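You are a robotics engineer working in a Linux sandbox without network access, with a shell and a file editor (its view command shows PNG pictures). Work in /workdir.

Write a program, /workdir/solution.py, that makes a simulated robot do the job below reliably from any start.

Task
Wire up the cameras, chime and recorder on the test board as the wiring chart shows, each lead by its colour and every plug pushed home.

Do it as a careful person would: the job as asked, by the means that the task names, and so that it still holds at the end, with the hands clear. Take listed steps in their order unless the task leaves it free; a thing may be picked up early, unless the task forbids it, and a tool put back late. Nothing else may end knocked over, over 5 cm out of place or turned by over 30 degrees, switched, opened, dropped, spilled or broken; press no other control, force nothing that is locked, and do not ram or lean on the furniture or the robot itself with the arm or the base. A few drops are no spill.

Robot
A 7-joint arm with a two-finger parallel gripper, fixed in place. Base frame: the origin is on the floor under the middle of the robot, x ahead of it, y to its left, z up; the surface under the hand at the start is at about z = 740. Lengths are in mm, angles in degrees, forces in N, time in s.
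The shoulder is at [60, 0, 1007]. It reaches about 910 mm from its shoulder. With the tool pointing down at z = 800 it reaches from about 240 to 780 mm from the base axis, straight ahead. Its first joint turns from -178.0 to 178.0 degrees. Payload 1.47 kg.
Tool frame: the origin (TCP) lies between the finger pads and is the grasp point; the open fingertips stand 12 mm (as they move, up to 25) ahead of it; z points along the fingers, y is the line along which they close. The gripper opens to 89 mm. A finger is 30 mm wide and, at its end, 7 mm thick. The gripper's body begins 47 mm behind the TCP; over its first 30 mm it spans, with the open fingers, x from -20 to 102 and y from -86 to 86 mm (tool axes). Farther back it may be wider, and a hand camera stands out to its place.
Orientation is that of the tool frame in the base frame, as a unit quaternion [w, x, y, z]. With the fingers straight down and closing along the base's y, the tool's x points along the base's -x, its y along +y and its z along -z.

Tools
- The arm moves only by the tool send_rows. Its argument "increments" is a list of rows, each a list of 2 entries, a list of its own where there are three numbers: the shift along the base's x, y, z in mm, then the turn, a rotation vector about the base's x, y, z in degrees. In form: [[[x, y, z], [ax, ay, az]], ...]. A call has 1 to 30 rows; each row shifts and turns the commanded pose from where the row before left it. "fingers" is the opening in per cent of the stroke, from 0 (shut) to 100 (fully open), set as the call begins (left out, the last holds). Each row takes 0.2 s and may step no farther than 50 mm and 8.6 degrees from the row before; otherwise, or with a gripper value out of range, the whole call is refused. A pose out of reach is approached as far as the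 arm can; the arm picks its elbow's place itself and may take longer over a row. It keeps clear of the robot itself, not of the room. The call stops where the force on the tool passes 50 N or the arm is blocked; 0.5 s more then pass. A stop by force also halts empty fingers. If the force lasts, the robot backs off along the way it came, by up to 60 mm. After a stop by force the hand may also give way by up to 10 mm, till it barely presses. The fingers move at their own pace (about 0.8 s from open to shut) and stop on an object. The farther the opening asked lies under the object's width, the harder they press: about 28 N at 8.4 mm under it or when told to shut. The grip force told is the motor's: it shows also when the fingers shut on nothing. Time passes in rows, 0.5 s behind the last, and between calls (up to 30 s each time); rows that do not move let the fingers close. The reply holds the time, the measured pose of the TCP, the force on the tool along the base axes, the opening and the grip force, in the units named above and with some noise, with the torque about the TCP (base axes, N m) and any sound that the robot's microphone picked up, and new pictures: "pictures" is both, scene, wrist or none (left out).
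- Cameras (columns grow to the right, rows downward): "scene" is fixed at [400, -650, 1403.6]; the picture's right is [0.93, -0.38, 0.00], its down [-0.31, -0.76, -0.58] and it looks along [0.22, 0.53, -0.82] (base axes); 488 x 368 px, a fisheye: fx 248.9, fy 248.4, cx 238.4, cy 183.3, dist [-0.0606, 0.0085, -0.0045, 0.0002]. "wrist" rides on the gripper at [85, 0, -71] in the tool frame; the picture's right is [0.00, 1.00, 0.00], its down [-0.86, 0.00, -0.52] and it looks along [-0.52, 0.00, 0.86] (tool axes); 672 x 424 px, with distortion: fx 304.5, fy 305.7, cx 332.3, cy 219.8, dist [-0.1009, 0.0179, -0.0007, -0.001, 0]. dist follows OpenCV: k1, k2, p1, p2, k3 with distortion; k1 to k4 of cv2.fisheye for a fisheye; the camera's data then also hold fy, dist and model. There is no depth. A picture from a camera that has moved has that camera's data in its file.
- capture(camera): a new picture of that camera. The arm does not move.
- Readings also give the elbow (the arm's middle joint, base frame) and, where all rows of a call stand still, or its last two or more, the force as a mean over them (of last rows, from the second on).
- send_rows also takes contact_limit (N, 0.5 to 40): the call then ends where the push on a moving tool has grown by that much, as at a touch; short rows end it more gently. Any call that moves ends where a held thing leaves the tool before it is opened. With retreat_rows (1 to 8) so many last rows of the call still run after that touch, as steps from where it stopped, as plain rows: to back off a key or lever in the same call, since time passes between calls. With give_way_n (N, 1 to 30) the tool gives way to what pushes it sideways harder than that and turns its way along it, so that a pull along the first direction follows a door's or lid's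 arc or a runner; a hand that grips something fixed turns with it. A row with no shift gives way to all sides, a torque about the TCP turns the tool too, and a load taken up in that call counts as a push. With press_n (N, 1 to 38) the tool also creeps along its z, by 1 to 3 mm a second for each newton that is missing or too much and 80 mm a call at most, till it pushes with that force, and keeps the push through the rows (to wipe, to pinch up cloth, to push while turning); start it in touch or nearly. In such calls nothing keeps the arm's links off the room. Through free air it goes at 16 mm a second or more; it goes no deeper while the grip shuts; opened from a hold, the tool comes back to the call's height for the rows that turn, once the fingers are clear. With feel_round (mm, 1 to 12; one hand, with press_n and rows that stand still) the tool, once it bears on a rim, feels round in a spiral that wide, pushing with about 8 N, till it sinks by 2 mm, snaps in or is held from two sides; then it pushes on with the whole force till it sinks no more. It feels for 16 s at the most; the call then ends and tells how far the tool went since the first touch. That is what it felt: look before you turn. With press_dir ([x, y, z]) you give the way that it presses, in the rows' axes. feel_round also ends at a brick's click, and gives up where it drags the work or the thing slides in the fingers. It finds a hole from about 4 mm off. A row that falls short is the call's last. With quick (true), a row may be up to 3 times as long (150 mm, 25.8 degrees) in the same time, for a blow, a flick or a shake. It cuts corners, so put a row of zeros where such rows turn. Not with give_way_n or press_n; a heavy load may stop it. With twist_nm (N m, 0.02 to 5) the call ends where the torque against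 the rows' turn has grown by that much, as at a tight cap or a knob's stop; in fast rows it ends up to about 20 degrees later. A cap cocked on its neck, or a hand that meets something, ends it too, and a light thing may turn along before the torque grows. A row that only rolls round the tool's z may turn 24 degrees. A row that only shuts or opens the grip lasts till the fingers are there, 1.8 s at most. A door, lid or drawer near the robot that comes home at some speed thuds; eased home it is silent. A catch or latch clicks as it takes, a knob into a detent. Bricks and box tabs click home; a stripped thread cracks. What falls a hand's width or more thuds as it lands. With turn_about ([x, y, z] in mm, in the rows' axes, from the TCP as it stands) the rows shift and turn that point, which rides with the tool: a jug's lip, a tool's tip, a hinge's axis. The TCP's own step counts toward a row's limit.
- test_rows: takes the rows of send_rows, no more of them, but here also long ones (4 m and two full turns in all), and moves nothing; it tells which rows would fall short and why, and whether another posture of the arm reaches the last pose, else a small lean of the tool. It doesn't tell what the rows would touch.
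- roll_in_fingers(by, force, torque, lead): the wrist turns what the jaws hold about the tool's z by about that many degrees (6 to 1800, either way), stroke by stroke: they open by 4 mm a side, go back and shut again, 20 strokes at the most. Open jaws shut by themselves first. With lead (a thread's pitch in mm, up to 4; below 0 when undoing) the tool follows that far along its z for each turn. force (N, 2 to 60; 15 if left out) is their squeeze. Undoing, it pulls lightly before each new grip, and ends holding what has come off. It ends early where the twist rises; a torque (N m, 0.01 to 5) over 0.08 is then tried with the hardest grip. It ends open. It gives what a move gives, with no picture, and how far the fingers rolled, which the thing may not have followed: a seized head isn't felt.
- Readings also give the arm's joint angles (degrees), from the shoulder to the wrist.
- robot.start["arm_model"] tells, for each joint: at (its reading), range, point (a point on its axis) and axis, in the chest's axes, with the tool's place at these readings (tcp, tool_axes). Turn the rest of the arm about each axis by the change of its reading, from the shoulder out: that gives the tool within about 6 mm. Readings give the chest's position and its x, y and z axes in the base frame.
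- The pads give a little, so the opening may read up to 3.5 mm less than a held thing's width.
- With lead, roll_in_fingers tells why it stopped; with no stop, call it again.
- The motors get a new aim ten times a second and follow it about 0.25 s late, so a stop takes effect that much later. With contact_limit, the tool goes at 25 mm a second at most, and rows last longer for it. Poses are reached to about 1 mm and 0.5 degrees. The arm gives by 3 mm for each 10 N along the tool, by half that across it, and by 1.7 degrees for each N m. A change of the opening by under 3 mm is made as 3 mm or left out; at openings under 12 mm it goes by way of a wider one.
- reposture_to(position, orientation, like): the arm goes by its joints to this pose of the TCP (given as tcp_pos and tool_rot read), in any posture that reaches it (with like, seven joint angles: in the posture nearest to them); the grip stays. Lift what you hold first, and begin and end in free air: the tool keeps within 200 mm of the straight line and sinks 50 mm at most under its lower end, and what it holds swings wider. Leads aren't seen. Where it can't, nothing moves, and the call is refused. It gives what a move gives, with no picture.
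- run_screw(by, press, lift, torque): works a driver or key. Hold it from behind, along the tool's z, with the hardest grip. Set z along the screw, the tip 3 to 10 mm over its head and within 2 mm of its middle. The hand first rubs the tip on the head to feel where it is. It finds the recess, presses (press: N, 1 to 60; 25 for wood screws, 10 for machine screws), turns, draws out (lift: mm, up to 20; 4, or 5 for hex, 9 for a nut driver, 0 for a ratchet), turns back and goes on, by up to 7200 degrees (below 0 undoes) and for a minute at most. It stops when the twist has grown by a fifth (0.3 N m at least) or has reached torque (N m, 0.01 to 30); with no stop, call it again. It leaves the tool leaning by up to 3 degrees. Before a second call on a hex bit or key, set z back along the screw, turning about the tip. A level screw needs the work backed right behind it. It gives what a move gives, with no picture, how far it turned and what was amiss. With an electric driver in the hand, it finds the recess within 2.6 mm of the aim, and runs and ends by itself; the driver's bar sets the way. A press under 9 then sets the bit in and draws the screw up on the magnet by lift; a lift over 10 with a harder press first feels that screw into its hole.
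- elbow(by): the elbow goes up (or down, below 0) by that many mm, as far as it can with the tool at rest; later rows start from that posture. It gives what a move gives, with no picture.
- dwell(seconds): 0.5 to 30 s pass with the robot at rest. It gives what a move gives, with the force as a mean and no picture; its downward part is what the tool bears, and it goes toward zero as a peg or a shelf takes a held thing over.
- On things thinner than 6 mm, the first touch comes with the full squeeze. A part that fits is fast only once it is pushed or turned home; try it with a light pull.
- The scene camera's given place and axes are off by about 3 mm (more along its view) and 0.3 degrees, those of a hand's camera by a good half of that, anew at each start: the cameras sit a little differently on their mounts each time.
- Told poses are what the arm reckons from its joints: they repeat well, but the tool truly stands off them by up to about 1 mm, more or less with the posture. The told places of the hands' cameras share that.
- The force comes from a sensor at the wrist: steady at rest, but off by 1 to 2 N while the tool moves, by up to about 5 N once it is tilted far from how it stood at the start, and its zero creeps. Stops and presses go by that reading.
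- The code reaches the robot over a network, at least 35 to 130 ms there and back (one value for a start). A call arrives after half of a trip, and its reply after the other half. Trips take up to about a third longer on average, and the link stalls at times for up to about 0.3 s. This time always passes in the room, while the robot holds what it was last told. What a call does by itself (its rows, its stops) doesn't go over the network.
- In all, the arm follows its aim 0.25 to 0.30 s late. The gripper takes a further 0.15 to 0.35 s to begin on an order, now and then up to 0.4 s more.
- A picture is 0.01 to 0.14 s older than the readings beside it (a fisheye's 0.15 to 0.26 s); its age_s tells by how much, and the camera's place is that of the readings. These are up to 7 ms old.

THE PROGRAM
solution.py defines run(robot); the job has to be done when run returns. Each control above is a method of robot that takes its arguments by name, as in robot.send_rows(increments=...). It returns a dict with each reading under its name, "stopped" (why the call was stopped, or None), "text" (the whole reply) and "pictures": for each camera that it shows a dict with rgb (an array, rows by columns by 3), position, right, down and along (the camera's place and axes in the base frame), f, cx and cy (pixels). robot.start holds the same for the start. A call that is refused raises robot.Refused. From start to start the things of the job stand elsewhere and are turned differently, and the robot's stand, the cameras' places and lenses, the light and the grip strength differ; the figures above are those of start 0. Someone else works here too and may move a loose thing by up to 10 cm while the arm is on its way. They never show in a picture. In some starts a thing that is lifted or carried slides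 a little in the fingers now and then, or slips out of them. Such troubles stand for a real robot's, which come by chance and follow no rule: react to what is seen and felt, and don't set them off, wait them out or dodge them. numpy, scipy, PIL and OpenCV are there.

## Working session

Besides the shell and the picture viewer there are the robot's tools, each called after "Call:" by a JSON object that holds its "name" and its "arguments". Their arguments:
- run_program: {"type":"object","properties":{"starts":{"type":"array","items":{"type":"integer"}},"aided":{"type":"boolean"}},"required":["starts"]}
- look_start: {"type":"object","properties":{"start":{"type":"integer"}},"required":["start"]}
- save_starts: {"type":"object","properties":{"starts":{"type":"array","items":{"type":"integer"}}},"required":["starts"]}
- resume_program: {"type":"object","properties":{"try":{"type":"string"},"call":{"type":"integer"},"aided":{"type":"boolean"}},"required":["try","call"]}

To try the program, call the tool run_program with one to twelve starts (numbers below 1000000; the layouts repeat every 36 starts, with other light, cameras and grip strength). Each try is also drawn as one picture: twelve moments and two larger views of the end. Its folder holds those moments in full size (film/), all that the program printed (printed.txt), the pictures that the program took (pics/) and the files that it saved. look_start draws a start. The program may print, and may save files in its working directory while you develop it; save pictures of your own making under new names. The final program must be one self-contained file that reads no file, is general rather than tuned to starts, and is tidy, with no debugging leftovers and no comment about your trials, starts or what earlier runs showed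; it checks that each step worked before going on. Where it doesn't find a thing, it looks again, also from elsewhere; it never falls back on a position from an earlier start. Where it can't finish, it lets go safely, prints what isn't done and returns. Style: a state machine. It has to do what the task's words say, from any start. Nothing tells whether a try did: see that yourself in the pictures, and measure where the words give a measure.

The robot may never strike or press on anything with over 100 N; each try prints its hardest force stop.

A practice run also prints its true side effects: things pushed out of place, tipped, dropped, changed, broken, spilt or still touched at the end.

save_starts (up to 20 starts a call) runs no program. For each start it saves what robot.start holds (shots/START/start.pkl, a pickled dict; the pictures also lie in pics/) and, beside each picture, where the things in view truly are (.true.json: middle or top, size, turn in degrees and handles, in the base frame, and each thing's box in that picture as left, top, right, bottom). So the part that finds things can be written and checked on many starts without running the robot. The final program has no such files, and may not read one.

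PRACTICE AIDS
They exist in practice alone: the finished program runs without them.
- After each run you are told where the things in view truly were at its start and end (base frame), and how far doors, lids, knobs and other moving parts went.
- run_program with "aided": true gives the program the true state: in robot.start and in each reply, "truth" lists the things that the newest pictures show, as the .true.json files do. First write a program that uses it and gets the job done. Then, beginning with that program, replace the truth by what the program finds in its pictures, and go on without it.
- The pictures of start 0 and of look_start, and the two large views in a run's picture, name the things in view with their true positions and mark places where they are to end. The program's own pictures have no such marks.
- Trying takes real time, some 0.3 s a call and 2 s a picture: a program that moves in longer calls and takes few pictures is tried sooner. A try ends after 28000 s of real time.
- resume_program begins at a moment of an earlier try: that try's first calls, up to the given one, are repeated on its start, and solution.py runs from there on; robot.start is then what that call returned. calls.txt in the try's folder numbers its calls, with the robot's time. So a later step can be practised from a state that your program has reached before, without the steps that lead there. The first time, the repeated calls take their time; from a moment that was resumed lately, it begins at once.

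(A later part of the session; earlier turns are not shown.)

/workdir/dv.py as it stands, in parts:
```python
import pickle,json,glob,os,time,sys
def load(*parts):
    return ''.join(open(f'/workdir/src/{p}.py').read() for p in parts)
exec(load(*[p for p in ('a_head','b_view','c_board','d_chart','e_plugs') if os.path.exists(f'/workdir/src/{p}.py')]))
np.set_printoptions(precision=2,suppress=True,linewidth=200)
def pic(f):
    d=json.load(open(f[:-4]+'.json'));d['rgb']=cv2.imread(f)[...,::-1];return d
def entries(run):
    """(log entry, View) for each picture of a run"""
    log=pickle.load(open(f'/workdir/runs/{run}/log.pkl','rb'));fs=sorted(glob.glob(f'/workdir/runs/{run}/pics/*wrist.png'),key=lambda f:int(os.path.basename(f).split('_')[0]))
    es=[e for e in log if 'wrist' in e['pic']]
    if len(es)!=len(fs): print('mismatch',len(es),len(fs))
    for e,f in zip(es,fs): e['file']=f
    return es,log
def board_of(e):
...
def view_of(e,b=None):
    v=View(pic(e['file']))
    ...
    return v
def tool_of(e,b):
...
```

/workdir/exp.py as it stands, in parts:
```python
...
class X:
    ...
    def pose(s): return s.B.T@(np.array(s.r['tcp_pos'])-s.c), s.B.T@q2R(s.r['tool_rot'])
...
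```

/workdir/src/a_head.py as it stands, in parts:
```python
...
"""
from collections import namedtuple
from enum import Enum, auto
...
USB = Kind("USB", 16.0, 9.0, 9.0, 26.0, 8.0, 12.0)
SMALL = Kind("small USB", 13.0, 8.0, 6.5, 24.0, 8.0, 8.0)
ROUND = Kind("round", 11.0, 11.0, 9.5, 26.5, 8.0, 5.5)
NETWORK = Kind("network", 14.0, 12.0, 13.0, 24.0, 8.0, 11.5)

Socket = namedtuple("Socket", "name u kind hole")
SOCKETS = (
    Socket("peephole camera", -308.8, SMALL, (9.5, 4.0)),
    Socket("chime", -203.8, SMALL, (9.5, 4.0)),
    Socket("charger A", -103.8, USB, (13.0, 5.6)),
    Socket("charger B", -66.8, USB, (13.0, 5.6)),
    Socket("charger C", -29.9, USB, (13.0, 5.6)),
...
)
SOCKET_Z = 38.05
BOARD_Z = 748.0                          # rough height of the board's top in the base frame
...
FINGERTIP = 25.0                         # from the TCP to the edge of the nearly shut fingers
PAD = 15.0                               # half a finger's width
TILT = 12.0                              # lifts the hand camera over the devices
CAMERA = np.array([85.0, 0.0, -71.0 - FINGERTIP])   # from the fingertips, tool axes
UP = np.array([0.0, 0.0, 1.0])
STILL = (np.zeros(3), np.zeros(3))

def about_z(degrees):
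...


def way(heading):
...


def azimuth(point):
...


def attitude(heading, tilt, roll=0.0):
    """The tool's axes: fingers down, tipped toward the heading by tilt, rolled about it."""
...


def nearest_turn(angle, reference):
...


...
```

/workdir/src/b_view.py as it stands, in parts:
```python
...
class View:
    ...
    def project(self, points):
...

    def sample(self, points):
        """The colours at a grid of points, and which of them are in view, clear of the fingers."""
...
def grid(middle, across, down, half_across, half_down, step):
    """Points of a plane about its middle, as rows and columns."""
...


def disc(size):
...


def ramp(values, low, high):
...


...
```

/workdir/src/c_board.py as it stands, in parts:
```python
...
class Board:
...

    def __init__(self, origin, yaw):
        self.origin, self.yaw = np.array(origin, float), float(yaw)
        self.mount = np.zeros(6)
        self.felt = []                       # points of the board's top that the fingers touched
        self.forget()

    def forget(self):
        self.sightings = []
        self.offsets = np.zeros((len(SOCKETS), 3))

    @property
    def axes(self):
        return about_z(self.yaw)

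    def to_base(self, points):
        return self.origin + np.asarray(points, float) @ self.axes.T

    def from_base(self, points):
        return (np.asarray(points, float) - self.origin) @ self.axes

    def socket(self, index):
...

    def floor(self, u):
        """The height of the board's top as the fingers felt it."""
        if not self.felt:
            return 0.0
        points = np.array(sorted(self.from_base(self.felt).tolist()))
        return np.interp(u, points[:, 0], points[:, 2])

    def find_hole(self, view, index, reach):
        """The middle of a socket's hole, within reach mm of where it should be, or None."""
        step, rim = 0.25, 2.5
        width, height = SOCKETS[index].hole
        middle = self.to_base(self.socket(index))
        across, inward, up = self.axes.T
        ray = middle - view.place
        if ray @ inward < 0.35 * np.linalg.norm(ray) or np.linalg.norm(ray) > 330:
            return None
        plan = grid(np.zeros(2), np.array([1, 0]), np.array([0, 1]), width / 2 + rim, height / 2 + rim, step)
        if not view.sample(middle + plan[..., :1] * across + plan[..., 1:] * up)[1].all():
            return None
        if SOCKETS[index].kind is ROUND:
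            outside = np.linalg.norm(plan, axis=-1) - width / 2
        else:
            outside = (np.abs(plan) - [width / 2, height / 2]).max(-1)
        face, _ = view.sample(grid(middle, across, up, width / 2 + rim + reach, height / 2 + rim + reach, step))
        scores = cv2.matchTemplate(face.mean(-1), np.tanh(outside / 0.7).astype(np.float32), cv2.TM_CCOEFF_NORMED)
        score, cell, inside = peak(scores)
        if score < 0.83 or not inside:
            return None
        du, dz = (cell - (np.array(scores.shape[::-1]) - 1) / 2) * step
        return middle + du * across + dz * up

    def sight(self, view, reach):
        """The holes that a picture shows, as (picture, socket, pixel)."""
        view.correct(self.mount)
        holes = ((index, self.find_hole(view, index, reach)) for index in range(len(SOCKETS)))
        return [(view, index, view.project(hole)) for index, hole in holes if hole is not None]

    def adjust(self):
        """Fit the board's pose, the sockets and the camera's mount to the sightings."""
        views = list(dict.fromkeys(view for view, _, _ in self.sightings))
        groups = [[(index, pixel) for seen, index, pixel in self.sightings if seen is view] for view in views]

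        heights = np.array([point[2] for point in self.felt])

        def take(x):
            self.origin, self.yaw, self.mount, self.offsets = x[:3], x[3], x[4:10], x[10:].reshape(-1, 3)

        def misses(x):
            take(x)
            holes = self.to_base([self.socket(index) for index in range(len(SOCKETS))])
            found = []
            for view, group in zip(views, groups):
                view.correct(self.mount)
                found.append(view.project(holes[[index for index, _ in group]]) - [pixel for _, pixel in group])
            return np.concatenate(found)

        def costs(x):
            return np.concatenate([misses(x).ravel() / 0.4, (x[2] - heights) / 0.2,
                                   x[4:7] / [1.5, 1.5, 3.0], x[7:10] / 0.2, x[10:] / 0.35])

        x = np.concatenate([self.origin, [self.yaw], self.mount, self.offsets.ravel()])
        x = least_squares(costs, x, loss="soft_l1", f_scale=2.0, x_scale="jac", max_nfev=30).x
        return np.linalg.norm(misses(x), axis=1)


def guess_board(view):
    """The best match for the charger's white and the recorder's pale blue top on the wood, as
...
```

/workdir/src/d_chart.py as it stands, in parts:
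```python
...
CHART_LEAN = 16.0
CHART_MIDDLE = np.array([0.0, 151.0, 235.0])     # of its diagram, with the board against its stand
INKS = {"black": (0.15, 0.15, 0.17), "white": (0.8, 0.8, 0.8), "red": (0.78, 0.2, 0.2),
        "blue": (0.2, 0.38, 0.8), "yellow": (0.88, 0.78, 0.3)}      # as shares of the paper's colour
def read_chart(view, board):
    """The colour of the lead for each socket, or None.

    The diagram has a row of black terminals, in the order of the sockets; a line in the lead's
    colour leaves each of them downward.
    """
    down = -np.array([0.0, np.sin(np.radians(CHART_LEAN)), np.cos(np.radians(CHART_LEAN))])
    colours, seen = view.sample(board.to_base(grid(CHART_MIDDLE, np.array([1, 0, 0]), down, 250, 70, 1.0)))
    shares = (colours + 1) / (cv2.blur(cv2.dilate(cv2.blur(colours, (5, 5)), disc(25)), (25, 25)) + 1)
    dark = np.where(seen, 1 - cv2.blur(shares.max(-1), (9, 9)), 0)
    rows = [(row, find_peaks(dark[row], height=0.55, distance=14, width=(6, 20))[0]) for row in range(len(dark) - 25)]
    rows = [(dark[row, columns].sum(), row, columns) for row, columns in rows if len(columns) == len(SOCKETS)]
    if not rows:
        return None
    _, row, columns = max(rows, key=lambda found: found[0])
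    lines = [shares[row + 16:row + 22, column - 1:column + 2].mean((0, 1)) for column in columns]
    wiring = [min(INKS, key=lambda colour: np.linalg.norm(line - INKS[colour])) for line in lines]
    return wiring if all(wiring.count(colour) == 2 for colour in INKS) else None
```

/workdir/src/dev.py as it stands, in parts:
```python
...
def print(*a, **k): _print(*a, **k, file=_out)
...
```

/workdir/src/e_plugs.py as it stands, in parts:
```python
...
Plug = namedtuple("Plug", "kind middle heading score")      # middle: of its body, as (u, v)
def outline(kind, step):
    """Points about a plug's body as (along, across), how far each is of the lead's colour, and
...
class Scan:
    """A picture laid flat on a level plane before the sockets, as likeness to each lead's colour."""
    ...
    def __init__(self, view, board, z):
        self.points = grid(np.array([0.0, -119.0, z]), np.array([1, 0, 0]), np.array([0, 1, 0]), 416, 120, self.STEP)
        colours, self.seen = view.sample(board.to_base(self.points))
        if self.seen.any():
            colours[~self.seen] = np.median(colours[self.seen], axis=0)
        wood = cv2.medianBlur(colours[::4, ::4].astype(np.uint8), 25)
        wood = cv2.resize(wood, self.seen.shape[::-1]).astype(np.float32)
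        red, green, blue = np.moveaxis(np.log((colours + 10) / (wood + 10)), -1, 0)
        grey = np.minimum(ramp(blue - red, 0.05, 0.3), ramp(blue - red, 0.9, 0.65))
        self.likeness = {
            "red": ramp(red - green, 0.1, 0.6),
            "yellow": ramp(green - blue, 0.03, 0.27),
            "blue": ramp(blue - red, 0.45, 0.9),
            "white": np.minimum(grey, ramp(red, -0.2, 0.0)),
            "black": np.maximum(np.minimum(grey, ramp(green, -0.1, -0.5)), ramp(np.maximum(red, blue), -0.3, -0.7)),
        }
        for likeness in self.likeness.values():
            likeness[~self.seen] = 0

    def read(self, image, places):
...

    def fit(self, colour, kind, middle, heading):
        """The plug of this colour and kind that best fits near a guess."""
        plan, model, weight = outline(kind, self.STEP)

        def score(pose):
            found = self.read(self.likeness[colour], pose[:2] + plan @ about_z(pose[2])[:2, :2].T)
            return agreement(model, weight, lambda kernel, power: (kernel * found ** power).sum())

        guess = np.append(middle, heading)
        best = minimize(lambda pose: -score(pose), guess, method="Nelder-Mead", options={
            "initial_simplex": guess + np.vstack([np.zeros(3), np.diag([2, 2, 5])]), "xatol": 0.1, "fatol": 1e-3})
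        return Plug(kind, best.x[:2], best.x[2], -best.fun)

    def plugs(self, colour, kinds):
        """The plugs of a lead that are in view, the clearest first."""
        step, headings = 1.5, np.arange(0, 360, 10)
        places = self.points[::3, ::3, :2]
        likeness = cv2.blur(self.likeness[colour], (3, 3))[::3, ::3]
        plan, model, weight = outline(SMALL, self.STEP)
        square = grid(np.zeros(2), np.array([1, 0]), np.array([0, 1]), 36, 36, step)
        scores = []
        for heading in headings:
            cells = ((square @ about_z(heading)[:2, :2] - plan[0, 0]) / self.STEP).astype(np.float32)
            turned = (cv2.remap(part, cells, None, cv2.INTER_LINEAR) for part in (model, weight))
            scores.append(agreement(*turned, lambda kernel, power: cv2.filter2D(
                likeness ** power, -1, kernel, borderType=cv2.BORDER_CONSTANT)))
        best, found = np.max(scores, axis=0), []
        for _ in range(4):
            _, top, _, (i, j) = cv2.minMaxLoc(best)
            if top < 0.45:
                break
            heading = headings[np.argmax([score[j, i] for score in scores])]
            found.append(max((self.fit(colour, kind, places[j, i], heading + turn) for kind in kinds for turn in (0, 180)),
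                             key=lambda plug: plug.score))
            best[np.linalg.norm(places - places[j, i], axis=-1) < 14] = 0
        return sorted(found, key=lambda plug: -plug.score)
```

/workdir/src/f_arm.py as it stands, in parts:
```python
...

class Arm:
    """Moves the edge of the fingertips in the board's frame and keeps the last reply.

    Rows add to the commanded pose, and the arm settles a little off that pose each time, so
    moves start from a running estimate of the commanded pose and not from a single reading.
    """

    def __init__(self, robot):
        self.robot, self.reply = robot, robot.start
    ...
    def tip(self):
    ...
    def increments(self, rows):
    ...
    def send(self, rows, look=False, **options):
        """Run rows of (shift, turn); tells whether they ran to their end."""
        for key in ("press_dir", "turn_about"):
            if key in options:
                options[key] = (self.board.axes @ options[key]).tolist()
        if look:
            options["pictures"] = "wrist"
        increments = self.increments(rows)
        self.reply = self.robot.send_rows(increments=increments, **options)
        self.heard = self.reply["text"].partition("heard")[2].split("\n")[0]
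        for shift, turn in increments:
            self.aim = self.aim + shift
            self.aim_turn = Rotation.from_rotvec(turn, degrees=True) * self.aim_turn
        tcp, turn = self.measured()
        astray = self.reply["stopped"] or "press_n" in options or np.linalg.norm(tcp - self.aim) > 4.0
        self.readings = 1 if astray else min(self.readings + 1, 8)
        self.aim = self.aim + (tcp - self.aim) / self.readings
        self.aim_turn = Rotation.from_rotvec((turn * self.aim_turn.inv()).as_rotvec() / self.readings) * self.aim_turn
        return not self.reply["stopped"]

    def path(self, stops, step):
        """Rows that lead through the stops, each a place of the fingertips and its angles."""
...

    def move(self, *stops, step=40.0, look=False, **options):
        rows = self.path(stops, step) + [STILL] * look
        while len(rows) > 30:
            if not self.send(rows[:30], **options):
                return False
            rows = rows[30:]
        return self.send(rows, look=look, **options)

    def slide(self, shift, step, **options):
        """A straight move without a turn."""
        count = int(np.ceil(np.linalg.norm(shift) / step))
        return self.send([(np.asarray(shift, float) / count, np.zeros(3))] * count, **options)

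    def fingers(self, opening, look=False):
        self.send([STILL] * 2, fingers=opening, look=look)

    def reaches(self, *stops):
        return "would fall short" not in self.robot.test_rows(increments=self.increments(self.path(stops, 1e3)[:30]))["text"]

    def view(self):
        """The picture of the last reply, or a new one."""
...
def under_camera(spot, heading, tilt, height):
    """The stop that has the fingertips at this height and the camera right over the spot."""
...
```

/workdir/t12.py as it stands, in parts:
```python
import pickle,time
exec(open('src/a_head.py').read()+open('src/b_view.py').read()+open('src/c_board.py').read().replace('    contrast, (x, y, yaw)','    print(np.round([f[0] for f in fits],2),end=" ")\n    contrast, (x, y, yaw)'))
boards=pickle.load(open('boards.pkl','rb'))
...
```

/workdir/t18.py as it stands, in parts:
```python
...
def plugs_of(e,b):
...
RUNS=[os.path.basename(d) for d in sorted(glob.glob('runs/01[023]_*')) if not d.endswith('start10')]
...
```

```bash
cd /workdir && cat > t23.py <<'E'
from t18 import *
ims=[]
for run in ('013_start1','013_start3','013_start4','010_start2'):
    es,log=entries(run);b=board_of(es[12]);v=view_of(es[2],b)
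    down = -np.array([0.0, np.sin(np.radians(CHART_LEAN)), np.cos(np.radians(CHART_LEAN))])
    colours, seen = v.sample(b.to_base(grid(CHART_MIDDLE, np.array([1, 0, 0]), down, 250, 70, 1.0)))
    shares = (colours + 1) / (cv2.blur(cv2.dilate(cv2.blur(colours, (5, 5)), disc(25)), (25, 25)) + 1)
    dark = np.where(seen, 1 - cv2.blur(shares.max(-1), (9, 9)), 0)
    print(run,[(r,len(find_peaks(dark[r],height=.55,distance=14,width=(6,20))[0])) for r in range(50,66,2)],np.sort(find_peaks(dark[56],height=.3,distance=14)[1]['peak_heights']))
    e=[e for e in es if e['n']>10][0];v=view_of(e,b);S=Scan(v,b,5);c,_=v.sample(b.to_base(S.points))
    crop=(slice(120,400),slice(100,600))
    ims.append(np.vstack([colours[:,:500,::-1],np.dstack([dark[:,:500]*255]*3),c[crop][...,::-1],np.dstack([S.likeness['black'][crop]*255]*3)]).clip(0,255).astype(np.uint8))
cv2.imwrite('tmp/a.png',np.hstack(ims[:3]))
E
sed -i 's/"black": np.maximum.*/"black": np.minimum(grey, ramp(green, -0.1, -0.5)),/' src/e_plugs.py; python t23.py
```

```text
013_start1 [(50, 0), (52, 0), (54, 0), (56, 0), (58, 10), (60, 10), (62, 10), (64, 10)] [0.3  0.38 0.41 0.41 0.41 0.41 0.42 0.42 0.42 0.43 0.45]
013_start3 [(50, 0), (52, 0), (54, 0), (56, 0), (58, 10), (60, 10), (62, 10), (64, 10)] [0.39 0.39 0.4  0.4  0.4  0.4  0.4  0.4  0.41 0.41]
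013_start4 [(50, 0), (52, 0), (54, 0), (56, 0), (58, 0), (60, 10), (62, 10), (64, 10)] [0.3  0.3  0.32 0.33]
010_start2 [(50, 0), (52, 0), (54, 0), (56, 0), (58, 9), (60, 9), (62, 9), (64, 9)] [0.41 0.42 0.43 0.43 0.43 0.44 0.45 0.46 0.47]
```

View /workdir/tmp/a.png

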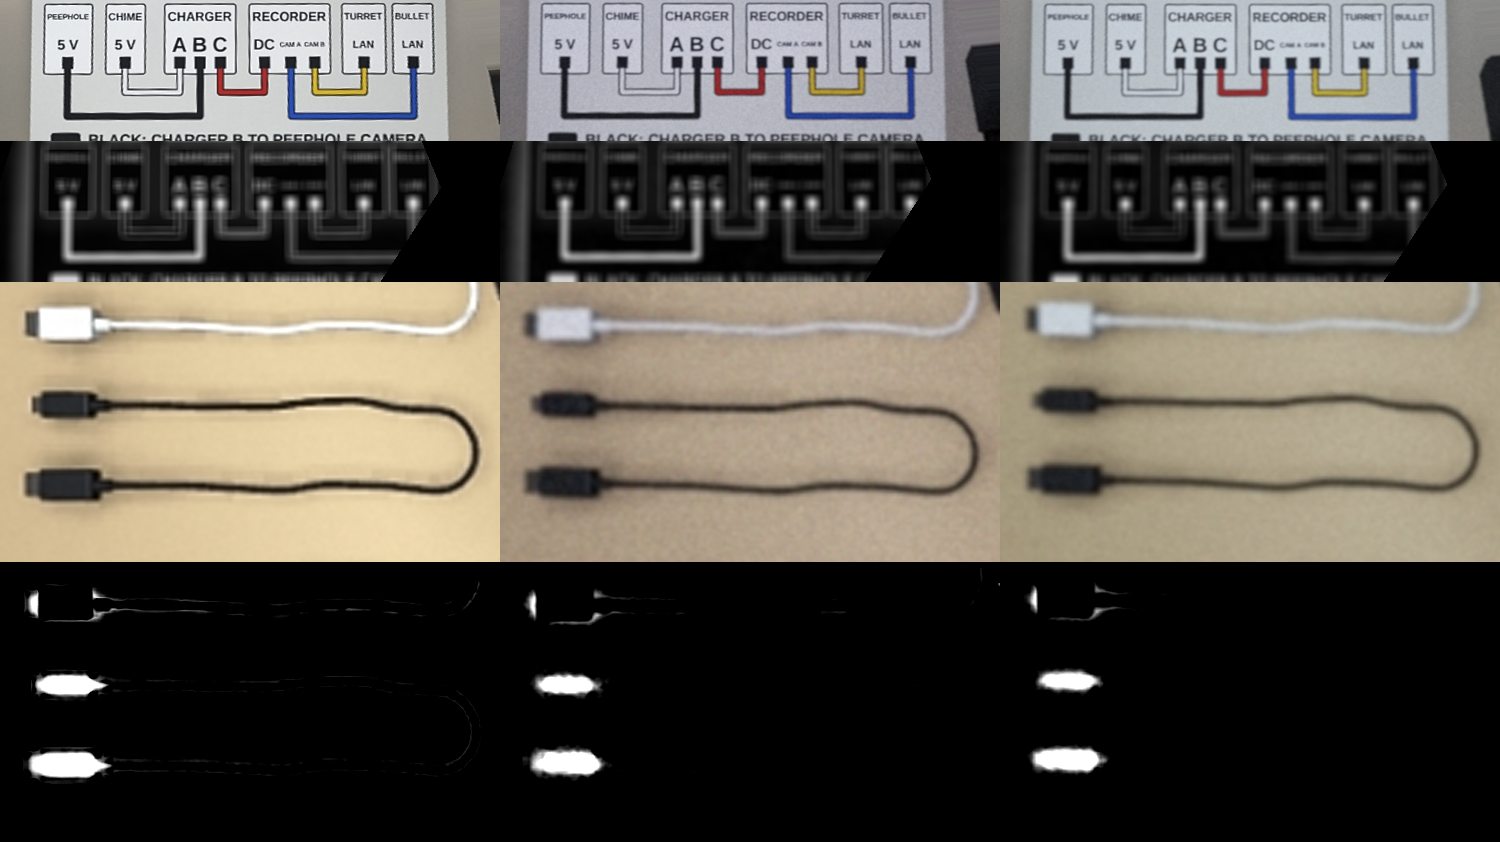

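```bash
cd /workdir && python - <<'E'
s=open('src/d_chart.py').read()
s=s.replace("colours, seen = view.sample(","colours, _ = view.sample(").replace("np.where(seen, 1 - cv2.blur(shares.max(-1), (9, 9)), 0)","1 - cv2.blur(shares.max(-1), (9, 9))")
s=s.replace("[0.0, 151.0, 235.0]","[0.0, 152.0, 237.0]")
open('src/d_chart.py','w').write(s)
s=open('src/e_plugs.py').read()
s=s.replace('''        self.likeness = {''','''        dark_line = cv2.morphologyEx(np.minimum(np.maximum(red, blue), 0), cv2.MORPH_BLACKHAT, disc(17))
        self.likeness = {''')
s=s.replace('''np.minimum(grey, ramp(green, -0.1, -0.5)),''','''np.maximum(np.minimum(grey, ramp(green, -0.1, -0.5)), ramp(dark_line, 0.25, 0.55)),''')
open('src/e_plugs.py','w').write(s)
E
sed -i 's/    b=board_of(es\[12\]) if.*/    if len(es)<12: print();continue\n    b=board_of(es[12])/' t22.py; python t22.py; export OMP_NUM_THREADS=1 OPENBLAS_NUM_THREADS=1; python t19.py | grep -E "black|overv|hover"
```

```text
010_start2 0.94 [-4.   1.6  0. ] 0.5 ['', '', '', '']
012_start10 0.84 [-3.4 -4.   0. ] 0.7 
012_start13 0.92 [-1.1 -0.4  0. ] -0.1 ['', '', '', 'kwwkrrbyyb']
012_start16 0.92 [-0.2  0.7  0. ] 0.0 ['kwwkrrbyyb', '', '', 'wwkrrbyybk']
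012_start6 0.92 [0.6 4.9 0. ] 0.1 ['kwwkrrbyyb', 'kwwkrrbyyb', 'kwwkrrbyyb', '']
013_start1 0.9 [2. 0. 0.] -1.2 ['kwwkrrbyyb', 'kwwkrrbyyb', 'kwwkrrbyyb', 'kwwkrrbyyb']
013_start10 0.83 [-3.1 -3.5  0. ] 0.4 
013_start16 0.92 [-0.3  0.8  0. ] 0.1 ['', 'kwwkrrbyyb', 'wwkrrbyybk', 'kwwkrrbyyb']
013_start20 0.92 [-0.3  3.8  0. ] -0.4 ['kwwkrrbyyb', 'kwwkrrbyyb', 'kwwkrrbyyb', 'kwwkrrbyyb']
013_start3 0.89 [1.3 2.1 0. ] -0.5 ['kwwkrrbyyb', '', '', '']
013_start32 0.93 [3.8 3.7 0. ] -0.0 ['', 'wwkrrbyybk', 'wwkrrbyybk', '']
013_start38 0.9 [0.8 2.5 0. ] 0.3 ['', '', 'kwwkrrbyyb', 'kwwkrrbyyb']
013_start4 0.91 [-3.9  1.6  0. ] -0.2 ['', '', 'kwwkrrbyyb', 'kwwkrrbyyb']
013_start7 0.92 [1. 3. 0.] -0.6 ['', '', 'kwwkrrbyyb', 'kwwkrrbyyb']
hover near
  ('black', 'USB') 11 score [0.95 0.95 0.95] kind 1.0 along [-1.05 -0.25  1.57] lat 1.6 head 0.9 miss 0
  ('black', 'small USB') 11 score [0.95 0.96 0.96] kind 1.0 along [-1.04  0.03  0.99] lat 1.1 head 0.7 miss 0
hover far
  ('black', 'small USB') 11 score [0.89 0.9  0.91] kind 0.91 along [-0.93 -0.39  0.98] lat 1.9 head 1.0 miss 0
overview
  ('black', 'USB') 8 score [0.83 0.83 0.87] kind 0.0 along [-2.32 -0.4   0.43] lat 2.3 head 1.0 miss 0
  ('black', 'small USB') 8 score [0.77 0.78 0.8 ] kind 1.0 along [-1.27 -0.67  2.07] lat 3.3 head 3.7 miss 0
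```

```bash
cd /workdir && python - <<'E'
s=open('src/d_chart.py').read()
i=s.index("    dark = 1 -");j=s.index("    lines = [")
s=s[:i]+'''    light = shares.max(-1)
    beside, above = cv2.blur(light, (3, 9)), cv2.blur(light, (9, 3))
    around = np.min([np.roll(beside, 10, 1), np.roll(beside, -10, 1), np.roll(above, 9, 0)], axis=0)
    terminal = cv2.dilate(around - cv2.blur(light, (9, 9)), np.ones((5, 1)))[:-25]
    rows = [(row, find_peaks(line, height=0.3, distance=12)[0]) for row, line in enumerate(terminal)]
    row, columns = max(rows, key=lambda found: terminal[found].sum())
    if len(columns) != len(SOCKETS):
        return None
'''+s[j:]
s=s.replace("shares[row + 16:row + 22,","shares[row + 17:row + 22,")
s=s.replace("    lines = [","    if DBG: print(np.round(np.sort(terminal[row][find_peaks(terminal[row],distance=12)[0]])[::-1][[0,9,10]],2),end=' ')\n    lines = [")
s=s.replace("    wiring = [","    if DBG: print(round(min(np.diff(np.sort([np.linalg.norm(l-INKS[c]) for c in INKS]))[0] for l in lines),2),end=' ')\n    wiring = [")
open('src/d_chart.py','w').write("DBG=1\n"+s)
E
python t22.py | cut -d']' -f2-
```

```text
 0.5 ['', '', '', '']
 0.7 
 -0.1 ['', '', '', '']
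 0.0 [0.82 0.79 0.02] 0.4 [0.84 0.8  0.02] 0.4 [0.84 0.81 0.03] 0.4 [0.85 0.83 0.1 ] 0.39 ['kwwkrrbyyb', 'kwwkrrbyyb', 'kwwkrrbyyb', 'kwwkrrbyyb']
 0.1 [0.8  0.77 0.1 ] 0.41 [0.82 0.79 0.1 ] 0.4 [0.83 0.81 0.1 ] 0.4 [0.83 0.81 0.11] 0.41 ['kwwkrrbyyb', 'kwwkrrbyyb', 'kwwkrrbyyb', 'kwwkrrbyyb']
 -1.2 [0.83 0.8  0.03] 0.39 [0.83 0.82 0.03] 0.4 [0.83 0.82 0.03] 0.4 [0.83 0.82 0.03] 0.39 ['kwwkrrbyyb', 'kwwkrrbyyb', 'kwwkrrbyyb', 'kwwkrrbyyb']
 0.4 
 0.1 [0.82 0.8  0.03] 0.4 [0.83 0.82 0.04] 0.41 [0.84 0.82 0.11] 0.4 [0.85 0.83 0.09] 0.39 ['kwwkrrbyyb', 'kwwkrrbyyb', 'kwwkrrbyyb', 'kwwkrrbyyb']
 -0.4 [0.83 0.82 0.09] 0.4 [0.84 0.82 0.07] 0.4 [0.84 0.82 0.03] 0.4 [0.84 0.83 0.03] 0.4 ['kwwkrrbyyb', 'kwwkrrbyyb', 'kwwkrrbyyb', 'kwwkrrbyyb']
 -0.5 [0.77 0.76 0.08] 0.42 [0.79 0.77 0.09] 0.41 [0.8  0.78 0.09] 0.41 [0.8  0.79 0.09] 0.41 ['kwwkrrbyyb', 'kwwkrrbyyb', 'kwwkrrbyyb', 'kwwkrrbyyb']
 -0.0 [0.83 0.8  0.12] 0.41 [0.84 0.82 0.12] 0.4 [0.84 0.82 0.13] 0.4 [0.84 0.83 0.14] 0.4 ['kwwkrrbyyb', 'kwwkrrbyyb', 'kwwkrrbyyb', 'kwwkrrbyyb']
 0.3 [0.82 0.79 0.02] 0.4 [0.82 0.79 0.02] 0.4 [0.82 0.8  0.03] 0.39 [0.82 0.8  0.02] 0.39 ['kwwkrrbyyb', 'kwwkrrbyyb', 'kwwkrrbyyb', 'kwwkrrbyyb']
 -0.2 [0.75 0.71 0.06] 0.41 [0.77 0.74 0.08] 0.41 ['kwwkrrbyyb', 'kwwkrrbyyb', '', '']
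 -0.6 [0.81 0.79 0.06] 0.39 [0.82 0.8  0.06] 0.39 [0.82 0.81 0.04] 0.39 ['kwwkrrbyyb', 'kwwkrrbyyb', 'kwwkrrbyyb', '']
```

```bash
cd /workdir && python - <<'E'
s=open('src/d_chart.py').read()
s=''.join(l for l in s.splitlines(True) if 'DBG' not in l)
open('src/d_chart.py','w').write(s)
s=open('src/a_head.py').read()
i=s.index("Socket = namedtuple");j=s.index("SOCKET_Z =")
s=s[:i]+'''Socket = namedtuple("Socket", "name u kind hole tilt")      # tilt: lifts the camera over the device
SOCKETS = (
    Socket("peephole camera", -308.8, SMALL, (9.5, 4.0), 5),
    Socket("chime", -203.8, SMALL, (9.5, 4.0), 5),
    Socket("charger A", -103.8, USB, (13.0, 5.6), 3),
    Socket("charger B", -66.8, USB, (13.0, 5.6), 3),
    Socket("charger C", -29.9, USB, (13.0, 5.6), 3),
    Socket("recorder DC", 51.0, ROUND, (6.5, 6.5), 3),
    Socket("recorder CAM A", 99.0, NETWORK, (12.6, 9.0), 3),
    Socket("recorder CAM B", 143.05, NETWORK, (12.6, 9.0), 3),
    Socket("turret camera", 233.0, NETWORK, (12.6, 9.0), 12),
    Socket("bullet camera", 323.1, NETWORK, (12.6, 9.0), 12),
)
'''+s[j:]
s=s.replace("TILT = 12.0                              # lifts the hand camera over the devices\n","OPEN = 31                                # per cent: clears any plug, and fits between two\nTILT = 12.0                              # for looking and pushing\n")
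s=s.replace("UP = np.array([0.0, 0.0, 1.0])\n","RIGHT, INWARD, UP = np.eye(3)\n")
s=s.replace("from collections import namedtuple","from collections import Counter, namedtuple")
open('src/a_head.py','w').write(s)
s=open('src/c_board.py').read()
i=s.index("    def __init__");j=s.index("    @property")
s=s[:i]+'''    def __init__(self, origin, yaw):
        self.mount = np.zeros(6)
        self.felt = []                       # points of the board's top that the fingers touched
        self.place(origin, yaw)

    def place(self, origin, yaw):
        """Start afresh from a rough pose."""
        self.origin, self.yaw = np.array(origin, float), float(yaw)
        if self.felt:
            self.origin[2] = np.median(self.felt, axis=0)[2]
        self.sightings = []
        self.offsets = np.zeros((len(SOCKETS), 3))

'''+s[j:]
i=s.index("        if not self.felt:\n            return 0.0");j=s.index("    def find_hole")
s=s[:i]+'''        if not self.felt:
            return 0.0
        points = self.from_base(self.felt)
        return np.average(points[:, 2], weights=1 / (1 + ((points[:, 0] - u) / 120) ** 2))

'''+s[j:]
i=s.index("    def sight(");j=s.index("    def adjust")
s=s[:i]+'''    def sight(self, view, sockets, reach):
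        """Note the holes of these sockets that a picture shows; tells how far each lay off."""
        misses = []
        for index in sockets:
            hole = self.find_hole(view, index, reach)
            if hole is not None:
                self.sightings.append((view, index, view.project(hole)))
                misses.append(np.linalg.norm(self.from_base(hole) - self.socket(index)))
        return misses

'''+s[j:]
s=s.replace('''views]

        heights =''','''views]
        heights =''').replace("(x[2] - heights) / 0.2,","(x[2] - heights) / 0.3,")
s=s.replace('''"""Fit the board's pose, the sockets and the camera's mount to the sightings."""''','''"""Fit the board's pose, the sockets and the camera's mount; tells the misses in pixels."""''')
open('src/c_board.py','w').write(s)
for f in ('c_board','d_chart','e_plugs'):
    s=open(f'src/{f}.py').read()
    s=s.replace("np.array([1, 0, 0])","RIGHT").replace("np.array([0, 1, 0])","INWARD").replace("np.array([1, 0]), np.array([0, 1])","*np.eye(2)")
    open(f'src/{f}.py','w').write(s)
E
cat > t24.py <<'E'
from t18 import *
COL='black white white black red red blue yellow yellow blue'.split()
def job(run):
    es,log=entries(run);out=[]
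    for i,e in enumerate(es):
        if not e.get('lead') or e['gripper_width']<20: continue
        b=board_of(e);tip,R=tool_of(e,b)
        if not 70<tip[2]<80: continue
        v=view_of(e,b);S=Scan(v,b,SOCKET_Z);cam=b.from_base(v.place);T=plugs_of(e,b)
        for si,so in enumerate(SOCKETS):
            if abs(so.u-cam[0])>72: continue
            k=so.kind;t=[q for c,kk,q,h,_ in T if c==COL[si] and kk is k and abs(q[0]-so.u)<6 and q[2]>25]
            p=S.fit(COL[si],k,[so.u,-k.body/2],90)
            g=(-(t[0][1]+(k.boot-k.nose)/2+k.body/2)) if t else None
            out.append((si,abs(so.u-cam[0])>10,g,p.score,p.middle[0]-b.socket(si)[0],-(p.middle[1]+k.body/2),p.heading-90,e['file']))
    return out
if __name__=='__main__':
    from multiprocessing import Pool
    R=sum(Pool(2).map(job,sys.argv[1:] or RUNS),[])
    for si in range(10):
      for ob in (0,1):
        A=np.array([r[2:7] for r in R if r[0]==si and r[1]==ob and r[2] is not None])
        N=[round(r[3],2) for r in R if r[0]==si and r[1]==ob and r[2] is None]
        if len(A): print(si,ob,len(A),'truegap',np.percentile(A[:,0],[0,50,100]),'score',np.percentile(A[:,1],[0,50]),'du',np.abs(A[:,2]).max().round(1),'gap',np.percentile(A[:,3],[0,50,100]),'h',np.abs(A[:,4]).max().round(1),'empty',max(N) if N else '')
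        elif N: print(si,ob,'empty',max(N))
E
python t24.py
```

```text
0 0 8 truegap [-1.36 -0.01  2.3 ] score [0.87 0.93] du 1.0 gap [-0.99 -0.65  1.09] h 1.5 empty 0.8
0 1 empty 0.87
1 0 12 truegap [-1.31 -0.45  0.92] score [0.92 0.93] du 0.5 gap [-0.26  0.24  2.23] h 0.6 empty 
2 0 12 truegap [-1.16 -0.59  0.07] score [0.92 0.93] du 1.3 gap [-0.26  0.16  0.32] h 0.4 empty 
2 1 empty 0.42
3 0 12 truegap [-1.17 -0.37  0.1 ] score [0.89 0.92] du 0.9 gap [-0.8  -0.72 -0.3 ] h 0.5 empty 
3 1 12 truegap [-1.15 -0.34  0.14] score [0.7  0.77] du 2.1 gap [-0.79 -0.59 -0.24] h 4.7 empty 0.26
4 0 12 truegap [-1.22 -0.18  0.5 ] score [0.95 0.96] du 0.9 gap [-0.85 -0.67 -0.21] h 0.6 empty 
4 1 13 truegap [-1.27 -0.26  0.53] score [0.89 0.95] du 0.8 gap [-0.89 -0.75 -0.27] h 1.8 empty 
5 0 12 truegap [-1.86 -0.5   5.44] score [0.95 0.96] du 0.9 gap [-1.39 -0.59  5.55] h 2.1 empty 
5 1 12 truegap [-6.21 -0.52  5.49] score [0.9  0.96] du 1.2 gap [-1.52 -0.61  5.97] h 1.5 empty 
6 0 11 truegap [-3.72  0.09  5.21] score [0.91 0.95] du 1.7 gap [-1.72 -0.63  5.31] h 1.4 empty 0.78
6 1 5 truegap [-0.33 -0.32  0.73] score [0.   0.92] du 1.0 gap [-1.01 -0.41  0.  ] h 4.8 empty 0.0
7 0 12 truegap [-8.42 -0.58  0.63] score [0.86 0.93] du 1.1 gap [-1.31 -0.75 -0.21] h 0.9 empty 
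7 1 8 truegap [-3.5  -0.57  0.63] score [0.84 0.86] du 1.8 gap [-1.45 -0.75 -0.26] h 1.9 empty 0.18
8 0 12 truegap [-10.04  -0.1    6.99] score [0.84 0.93] du 2.9 gap [-1.72 -0.77  6.36] h 1.0 empty 
8 1 1 truegap [-0.32 -0.32 -0.32] score [0.76 0.76] du 1.8 gap [3.71 3.71 3.71] h 0.1 empty 0.18
9 0 12 truegap [-13.8   -0.3    0.91] score [0.77 0.96] du 1.3 gap [-1.68 -0.88 -0.17] h 0.8 empty 
```

```bash
cd /workdir
python - <<'E'
s=open('src/f_arm.py').read()
s=s.replace('''class Arm:''','''class Blocked(Exception):
    """A move through what should be free air was stopped."""


class Arm:''')
s=s.replace('''        self.heard = self.reply["text"].partition("heard")[2].split("\\n")[0]
''','''        self.heard += self.reply["text"].partition("heard")[2].split("\\n")[0]
''')
i=s.index("    def move(");j=s.index("    def slide(")
s=s[:i]+'''    def move(self, *stops, step=40.0, look=False, **options):
        """Go through the stops in free air; with look, take a picture at the last."""
        rows = self.path(stops, step) + [STILL] * look
        for first in range(0, len(rows), 30):
            if not self.send(rows[first:first + 30], look=look and first + 30 >= len(rows), **options):
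                raise Blocked(self.reply["stopped"])
        return self.view() if look else None

'''+s[j:]
s=s.replace('''"""A straight move without a turn."""''','''"""A straight move without a turn; tells whether it ran to its end."""''')
s=s.replace('''    def fingers(self, opening, look=False):
        self.send([STILL] * 2, fingers=opening, look=look)
''','''    def press(self, force, point, rows=3, **options):
        """Press toward the devices with a point of the hand, given from the fingertips."""
        from_tcp = FINGERTIP * attitude(*self.angles)[:, 2] + point
        self.send([STILL] * rows, press_n=force, press_dir=INWARD, turn_about=from_tcp, **options)

    def fingers(self, opening):
        self.send([STILL] * 2, fingers=opening)
''')
s=s.replace('''        return "would fall short" not in self.robot.test_rows(increments=self.increments(self.path(stops, 1e3)[:30]))["text"]''','''        rows = self.increments(self.path(stops, 1e3)[:30])
        return "would fall short" not in self.robot.test_rows(increments=rows)["text"]''')
open('src/f_arm.py','w').write(s)
s=open('src/e_plugs.py').read()
s=s.replace('''            found.append(max((self.fit(colour, kind, places[j, i], heading + turn) for kind in kinds for turn in (0, 180)),
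                             key=lambda plug: plug.score))
            best[np.linalg.norm(places - places[j, i], axis=-1) < 14] = 0
        return sorted(found, key=lambda plug: -plug.score)
''','''            best[np.linalg.norm(places - places[j, i], axis=-1) < 14] = 0
            plug = max((self.fit(colour, kind, places[j, i], heading + turn) for kind in kinds for turn in (0, 180)),
                       key=lambda fitted: fitted.score)
            if plug.score > 0.6 and all(np.linalg.norm(plug.middle - other.middle) > 10 for other in found):
                found.append(plug)
        return sorted(found, key=lambda fitted: -fitted.score)

    def shows(self, plug):
        """Whether all of a plug is in view."""
        plan = outline(plug.kind, 3.0)[0]
        return self.read(self.seen, plug.middle + plan @ about_z(plug.heading)[:2, :2].T).mean() > 0.9

    def clear_spot(self, colour, near):
        """A place near a spot where no other lead lies and the hand is clear of the devices."""
        others = [likeness for name, likeness in self.likeness.items() if name != colour]
        clutter = np.where(self.seen, np.max(others, axis=0) > 0.8, 0.03).astype(np.float32)
        u, v = self.points[..., 0], self.points[..., 1]
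        cost = cv2.blur(clutter, (140, 120)) + 1e-4 * np.hypot(u - near[0], v - near[1])
        cost[(np.abs(u) > 340) | (np.abs(v + 150) > 35)] = np.inf
        return self.points[np.unravel_index(cost.argmin(), cost.shape)][:2]
''')
s=s.replace("return Plug(kind, best.x[:2], best.x[2], -best.fun)","return Plug(kind, best.x[:2], nearest_turn(best.x[2], 90), -best.fun)")
open('src/e_plugs.py','w').write(s)
E
cat > src/g_job.py <<'E'
# ---------------------------------------------------------------- the job

class State(Enum):
    FIND_BOARD = auto()
    BRACE = auto()
    SURVEY = auto()
    READ_CHART = auto()
    SEARCH = auto()
    HOVER = auto()
    GRASP = auto()
    INSERT = auto()
    LAY_DOWN = auto()
    CHECK = auto()
    RESEAT = auto()
    INSPECT = auto()
    RECOVER = auto()
    FINISH = auto()
    DONE = auto()


VISITS = {State.FIND_BOARD: 12, State.SEARCH: 60, State.HOVER: 80, State.INSPECT: 4, State.RECOVER: 8}
GRASPS_PER_SOCKET = 5
RESCUE_TILT = 22.0                       # keeps the camera off the devices when a plug lies before them

Hold = namedtuple("Hold", "tilt behind above")      # the fingertips, from the front and underside of a plug's body


def hold_at(tilt):
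    """The pads end just short of the body's front, and their rear corners touch the board."""
    return Hold(tilt, 2.5 + PAD * np.cos(np.radians(tilt)), PAD * np.sin(np.radians(tilt)))


class Job:
    """Each state is the method of its name and returns the next state."""

    def __init__(self, robot):
        self.robot, self.arm = robot, Arm(robot)
        self.board = self.arm.board
        self.surveyed = False
        self.wiring = None                   # the lead's colour for each socket
        self.wired = set()                   # sockets whose plug is home
        self.grasps, self.reseats = Counter(), Counter()
        self.loose = {colour: [] for colour in INKS}     # plugs last seen lying on the board
        self.missing = set()                 # leads whose loose plug no search has found
        self.colour = self.plug = self.socket = self.hold = self.scan = None
        self.holding = False

    def run(self):
        state, visits = State.FIND_BOARD, Counter()
        while state is not State.DONE:
            visits[state] += 1
            if visits[state] > VISITS.get(state, np.inf):
                state = State.FINISH
            try:
                state = getattr(self, state.name.lower())()
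            except (Blocked, self.robot.Refused) as trouble:
                print(f"Stopped in {state.name}: {trouble}")
                state = State.DONE if state is State.FINISH else State.RECOVER
        self.report()

    # ------------------------------------------------------------ the board and the chart

    def empty(self):
        return [index for index in range(len(SOCKETS)) if index not in self.wired]

    def overview(self):
        return find_board(self.arm.move(under_camera([0, -70], 90, 31, 350), look=True))

    def find_board(self):
        """Look down from high up, round the likeliest bearing, and again from over the board."""
        arm, board = self.arm, self.board
        bearing = azimuth(board.origin if board.felt else guess_board(arm.view())[1])
        for turn in (0, 35, -35, 70, -70, 15, -15):
            place = board.from_base(470 * way(bearing + turn) + (BOARD_Z + 380) * UP)
            found = find_board(arm.move((place, (bearing + turn - board.yaw, 38)), look=True, fingers=0))
            if found is None:
                continue
            if self.surveyed and np.linalg.norm((found[0] - board.origin)[:2]) < 10 and abs(found[1] - board.yaw) < 1.5:
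                return State.SURVEY
            self.surveyed = False
            board.place(*found)
            found = self.overview()
            if found is not None:
                board.place(*found)
                return State.BRACE
        return State.FINISH

    def brace(self):
        """The board lies loose and would slide under a plug's push: ease it back till it bears
        on the chart's stand, at its middle and toward both ends.  Feel its height on the way."""
        arm, board, hold, angles = self.arm, self.board, hold_at(TILT), (90, TILT)
        first_time = not board.felt
        for near in (-30, 230, -200):
            u = min((SOCKETS[index].u for index in self.empty()), key=lambda place: abs(place - near), default=near)
            arm.move(([u, -45, 70], angles), fingers=OPEN if first_time else 0)
            if first_time:
                arm.move(([u, -45, 14], angles), step=20)
                if not arm.slide(-22 * UP, 2, contact_limit=3):
                    board.felt.append(board.to_base(arm.tip - hold.above * UP))
            arm.move(([u, -35, 18], angles), step=15)
            for _ in range(2):
                if not arm.slide(75 * INWARD, 4, contact_limit=22):
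                    break
            arm.press(30, PAD * INWARD, rows=8)
            face = arm.tip[1] + PAD
            arm.move((arm.tip - 30 * INWARD, angles), (arm.tip + [0, -45, 55], angles))
            if near == -30:
                board.origin = board.to_base(face * INWARD)
        found = self.overview()
        if found is None:
            return State.FIND_BOARD
        board.place(*found)
        return State.SURVEY

    def survey(self):
        """Sight the sockets' holes from both sides, which also tells how the camera sits."""
        board = self.board
        board.place(board.origin, board.yaw)
        for u, heading in ((-205, 0), (35, 0), (245, 0), (235, 180), (20, 180), (-225, 180)):
            view = self.arm.move(([u, -120, 70], (heading, TILT)), look=True, fingers=OPEN)
            board.sight(view, self.empty(), 12)
        return State.READ_CHART

    def read_chart(self):
        for stop in (([30, -130, 260], (180, 28, -38)), ([60, -150, 250], (180, 28, -38)),
                     ([10, -170, 280], (180, 31, -40))):
            if self.wiring is None:
                self.wiring = read_chart(self.arm.move(stop, look=True, fingers=0), self.board)
        return State.SEARCH if self.wiring else State.FINISH
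E
echo
```

```text
(no output)
```

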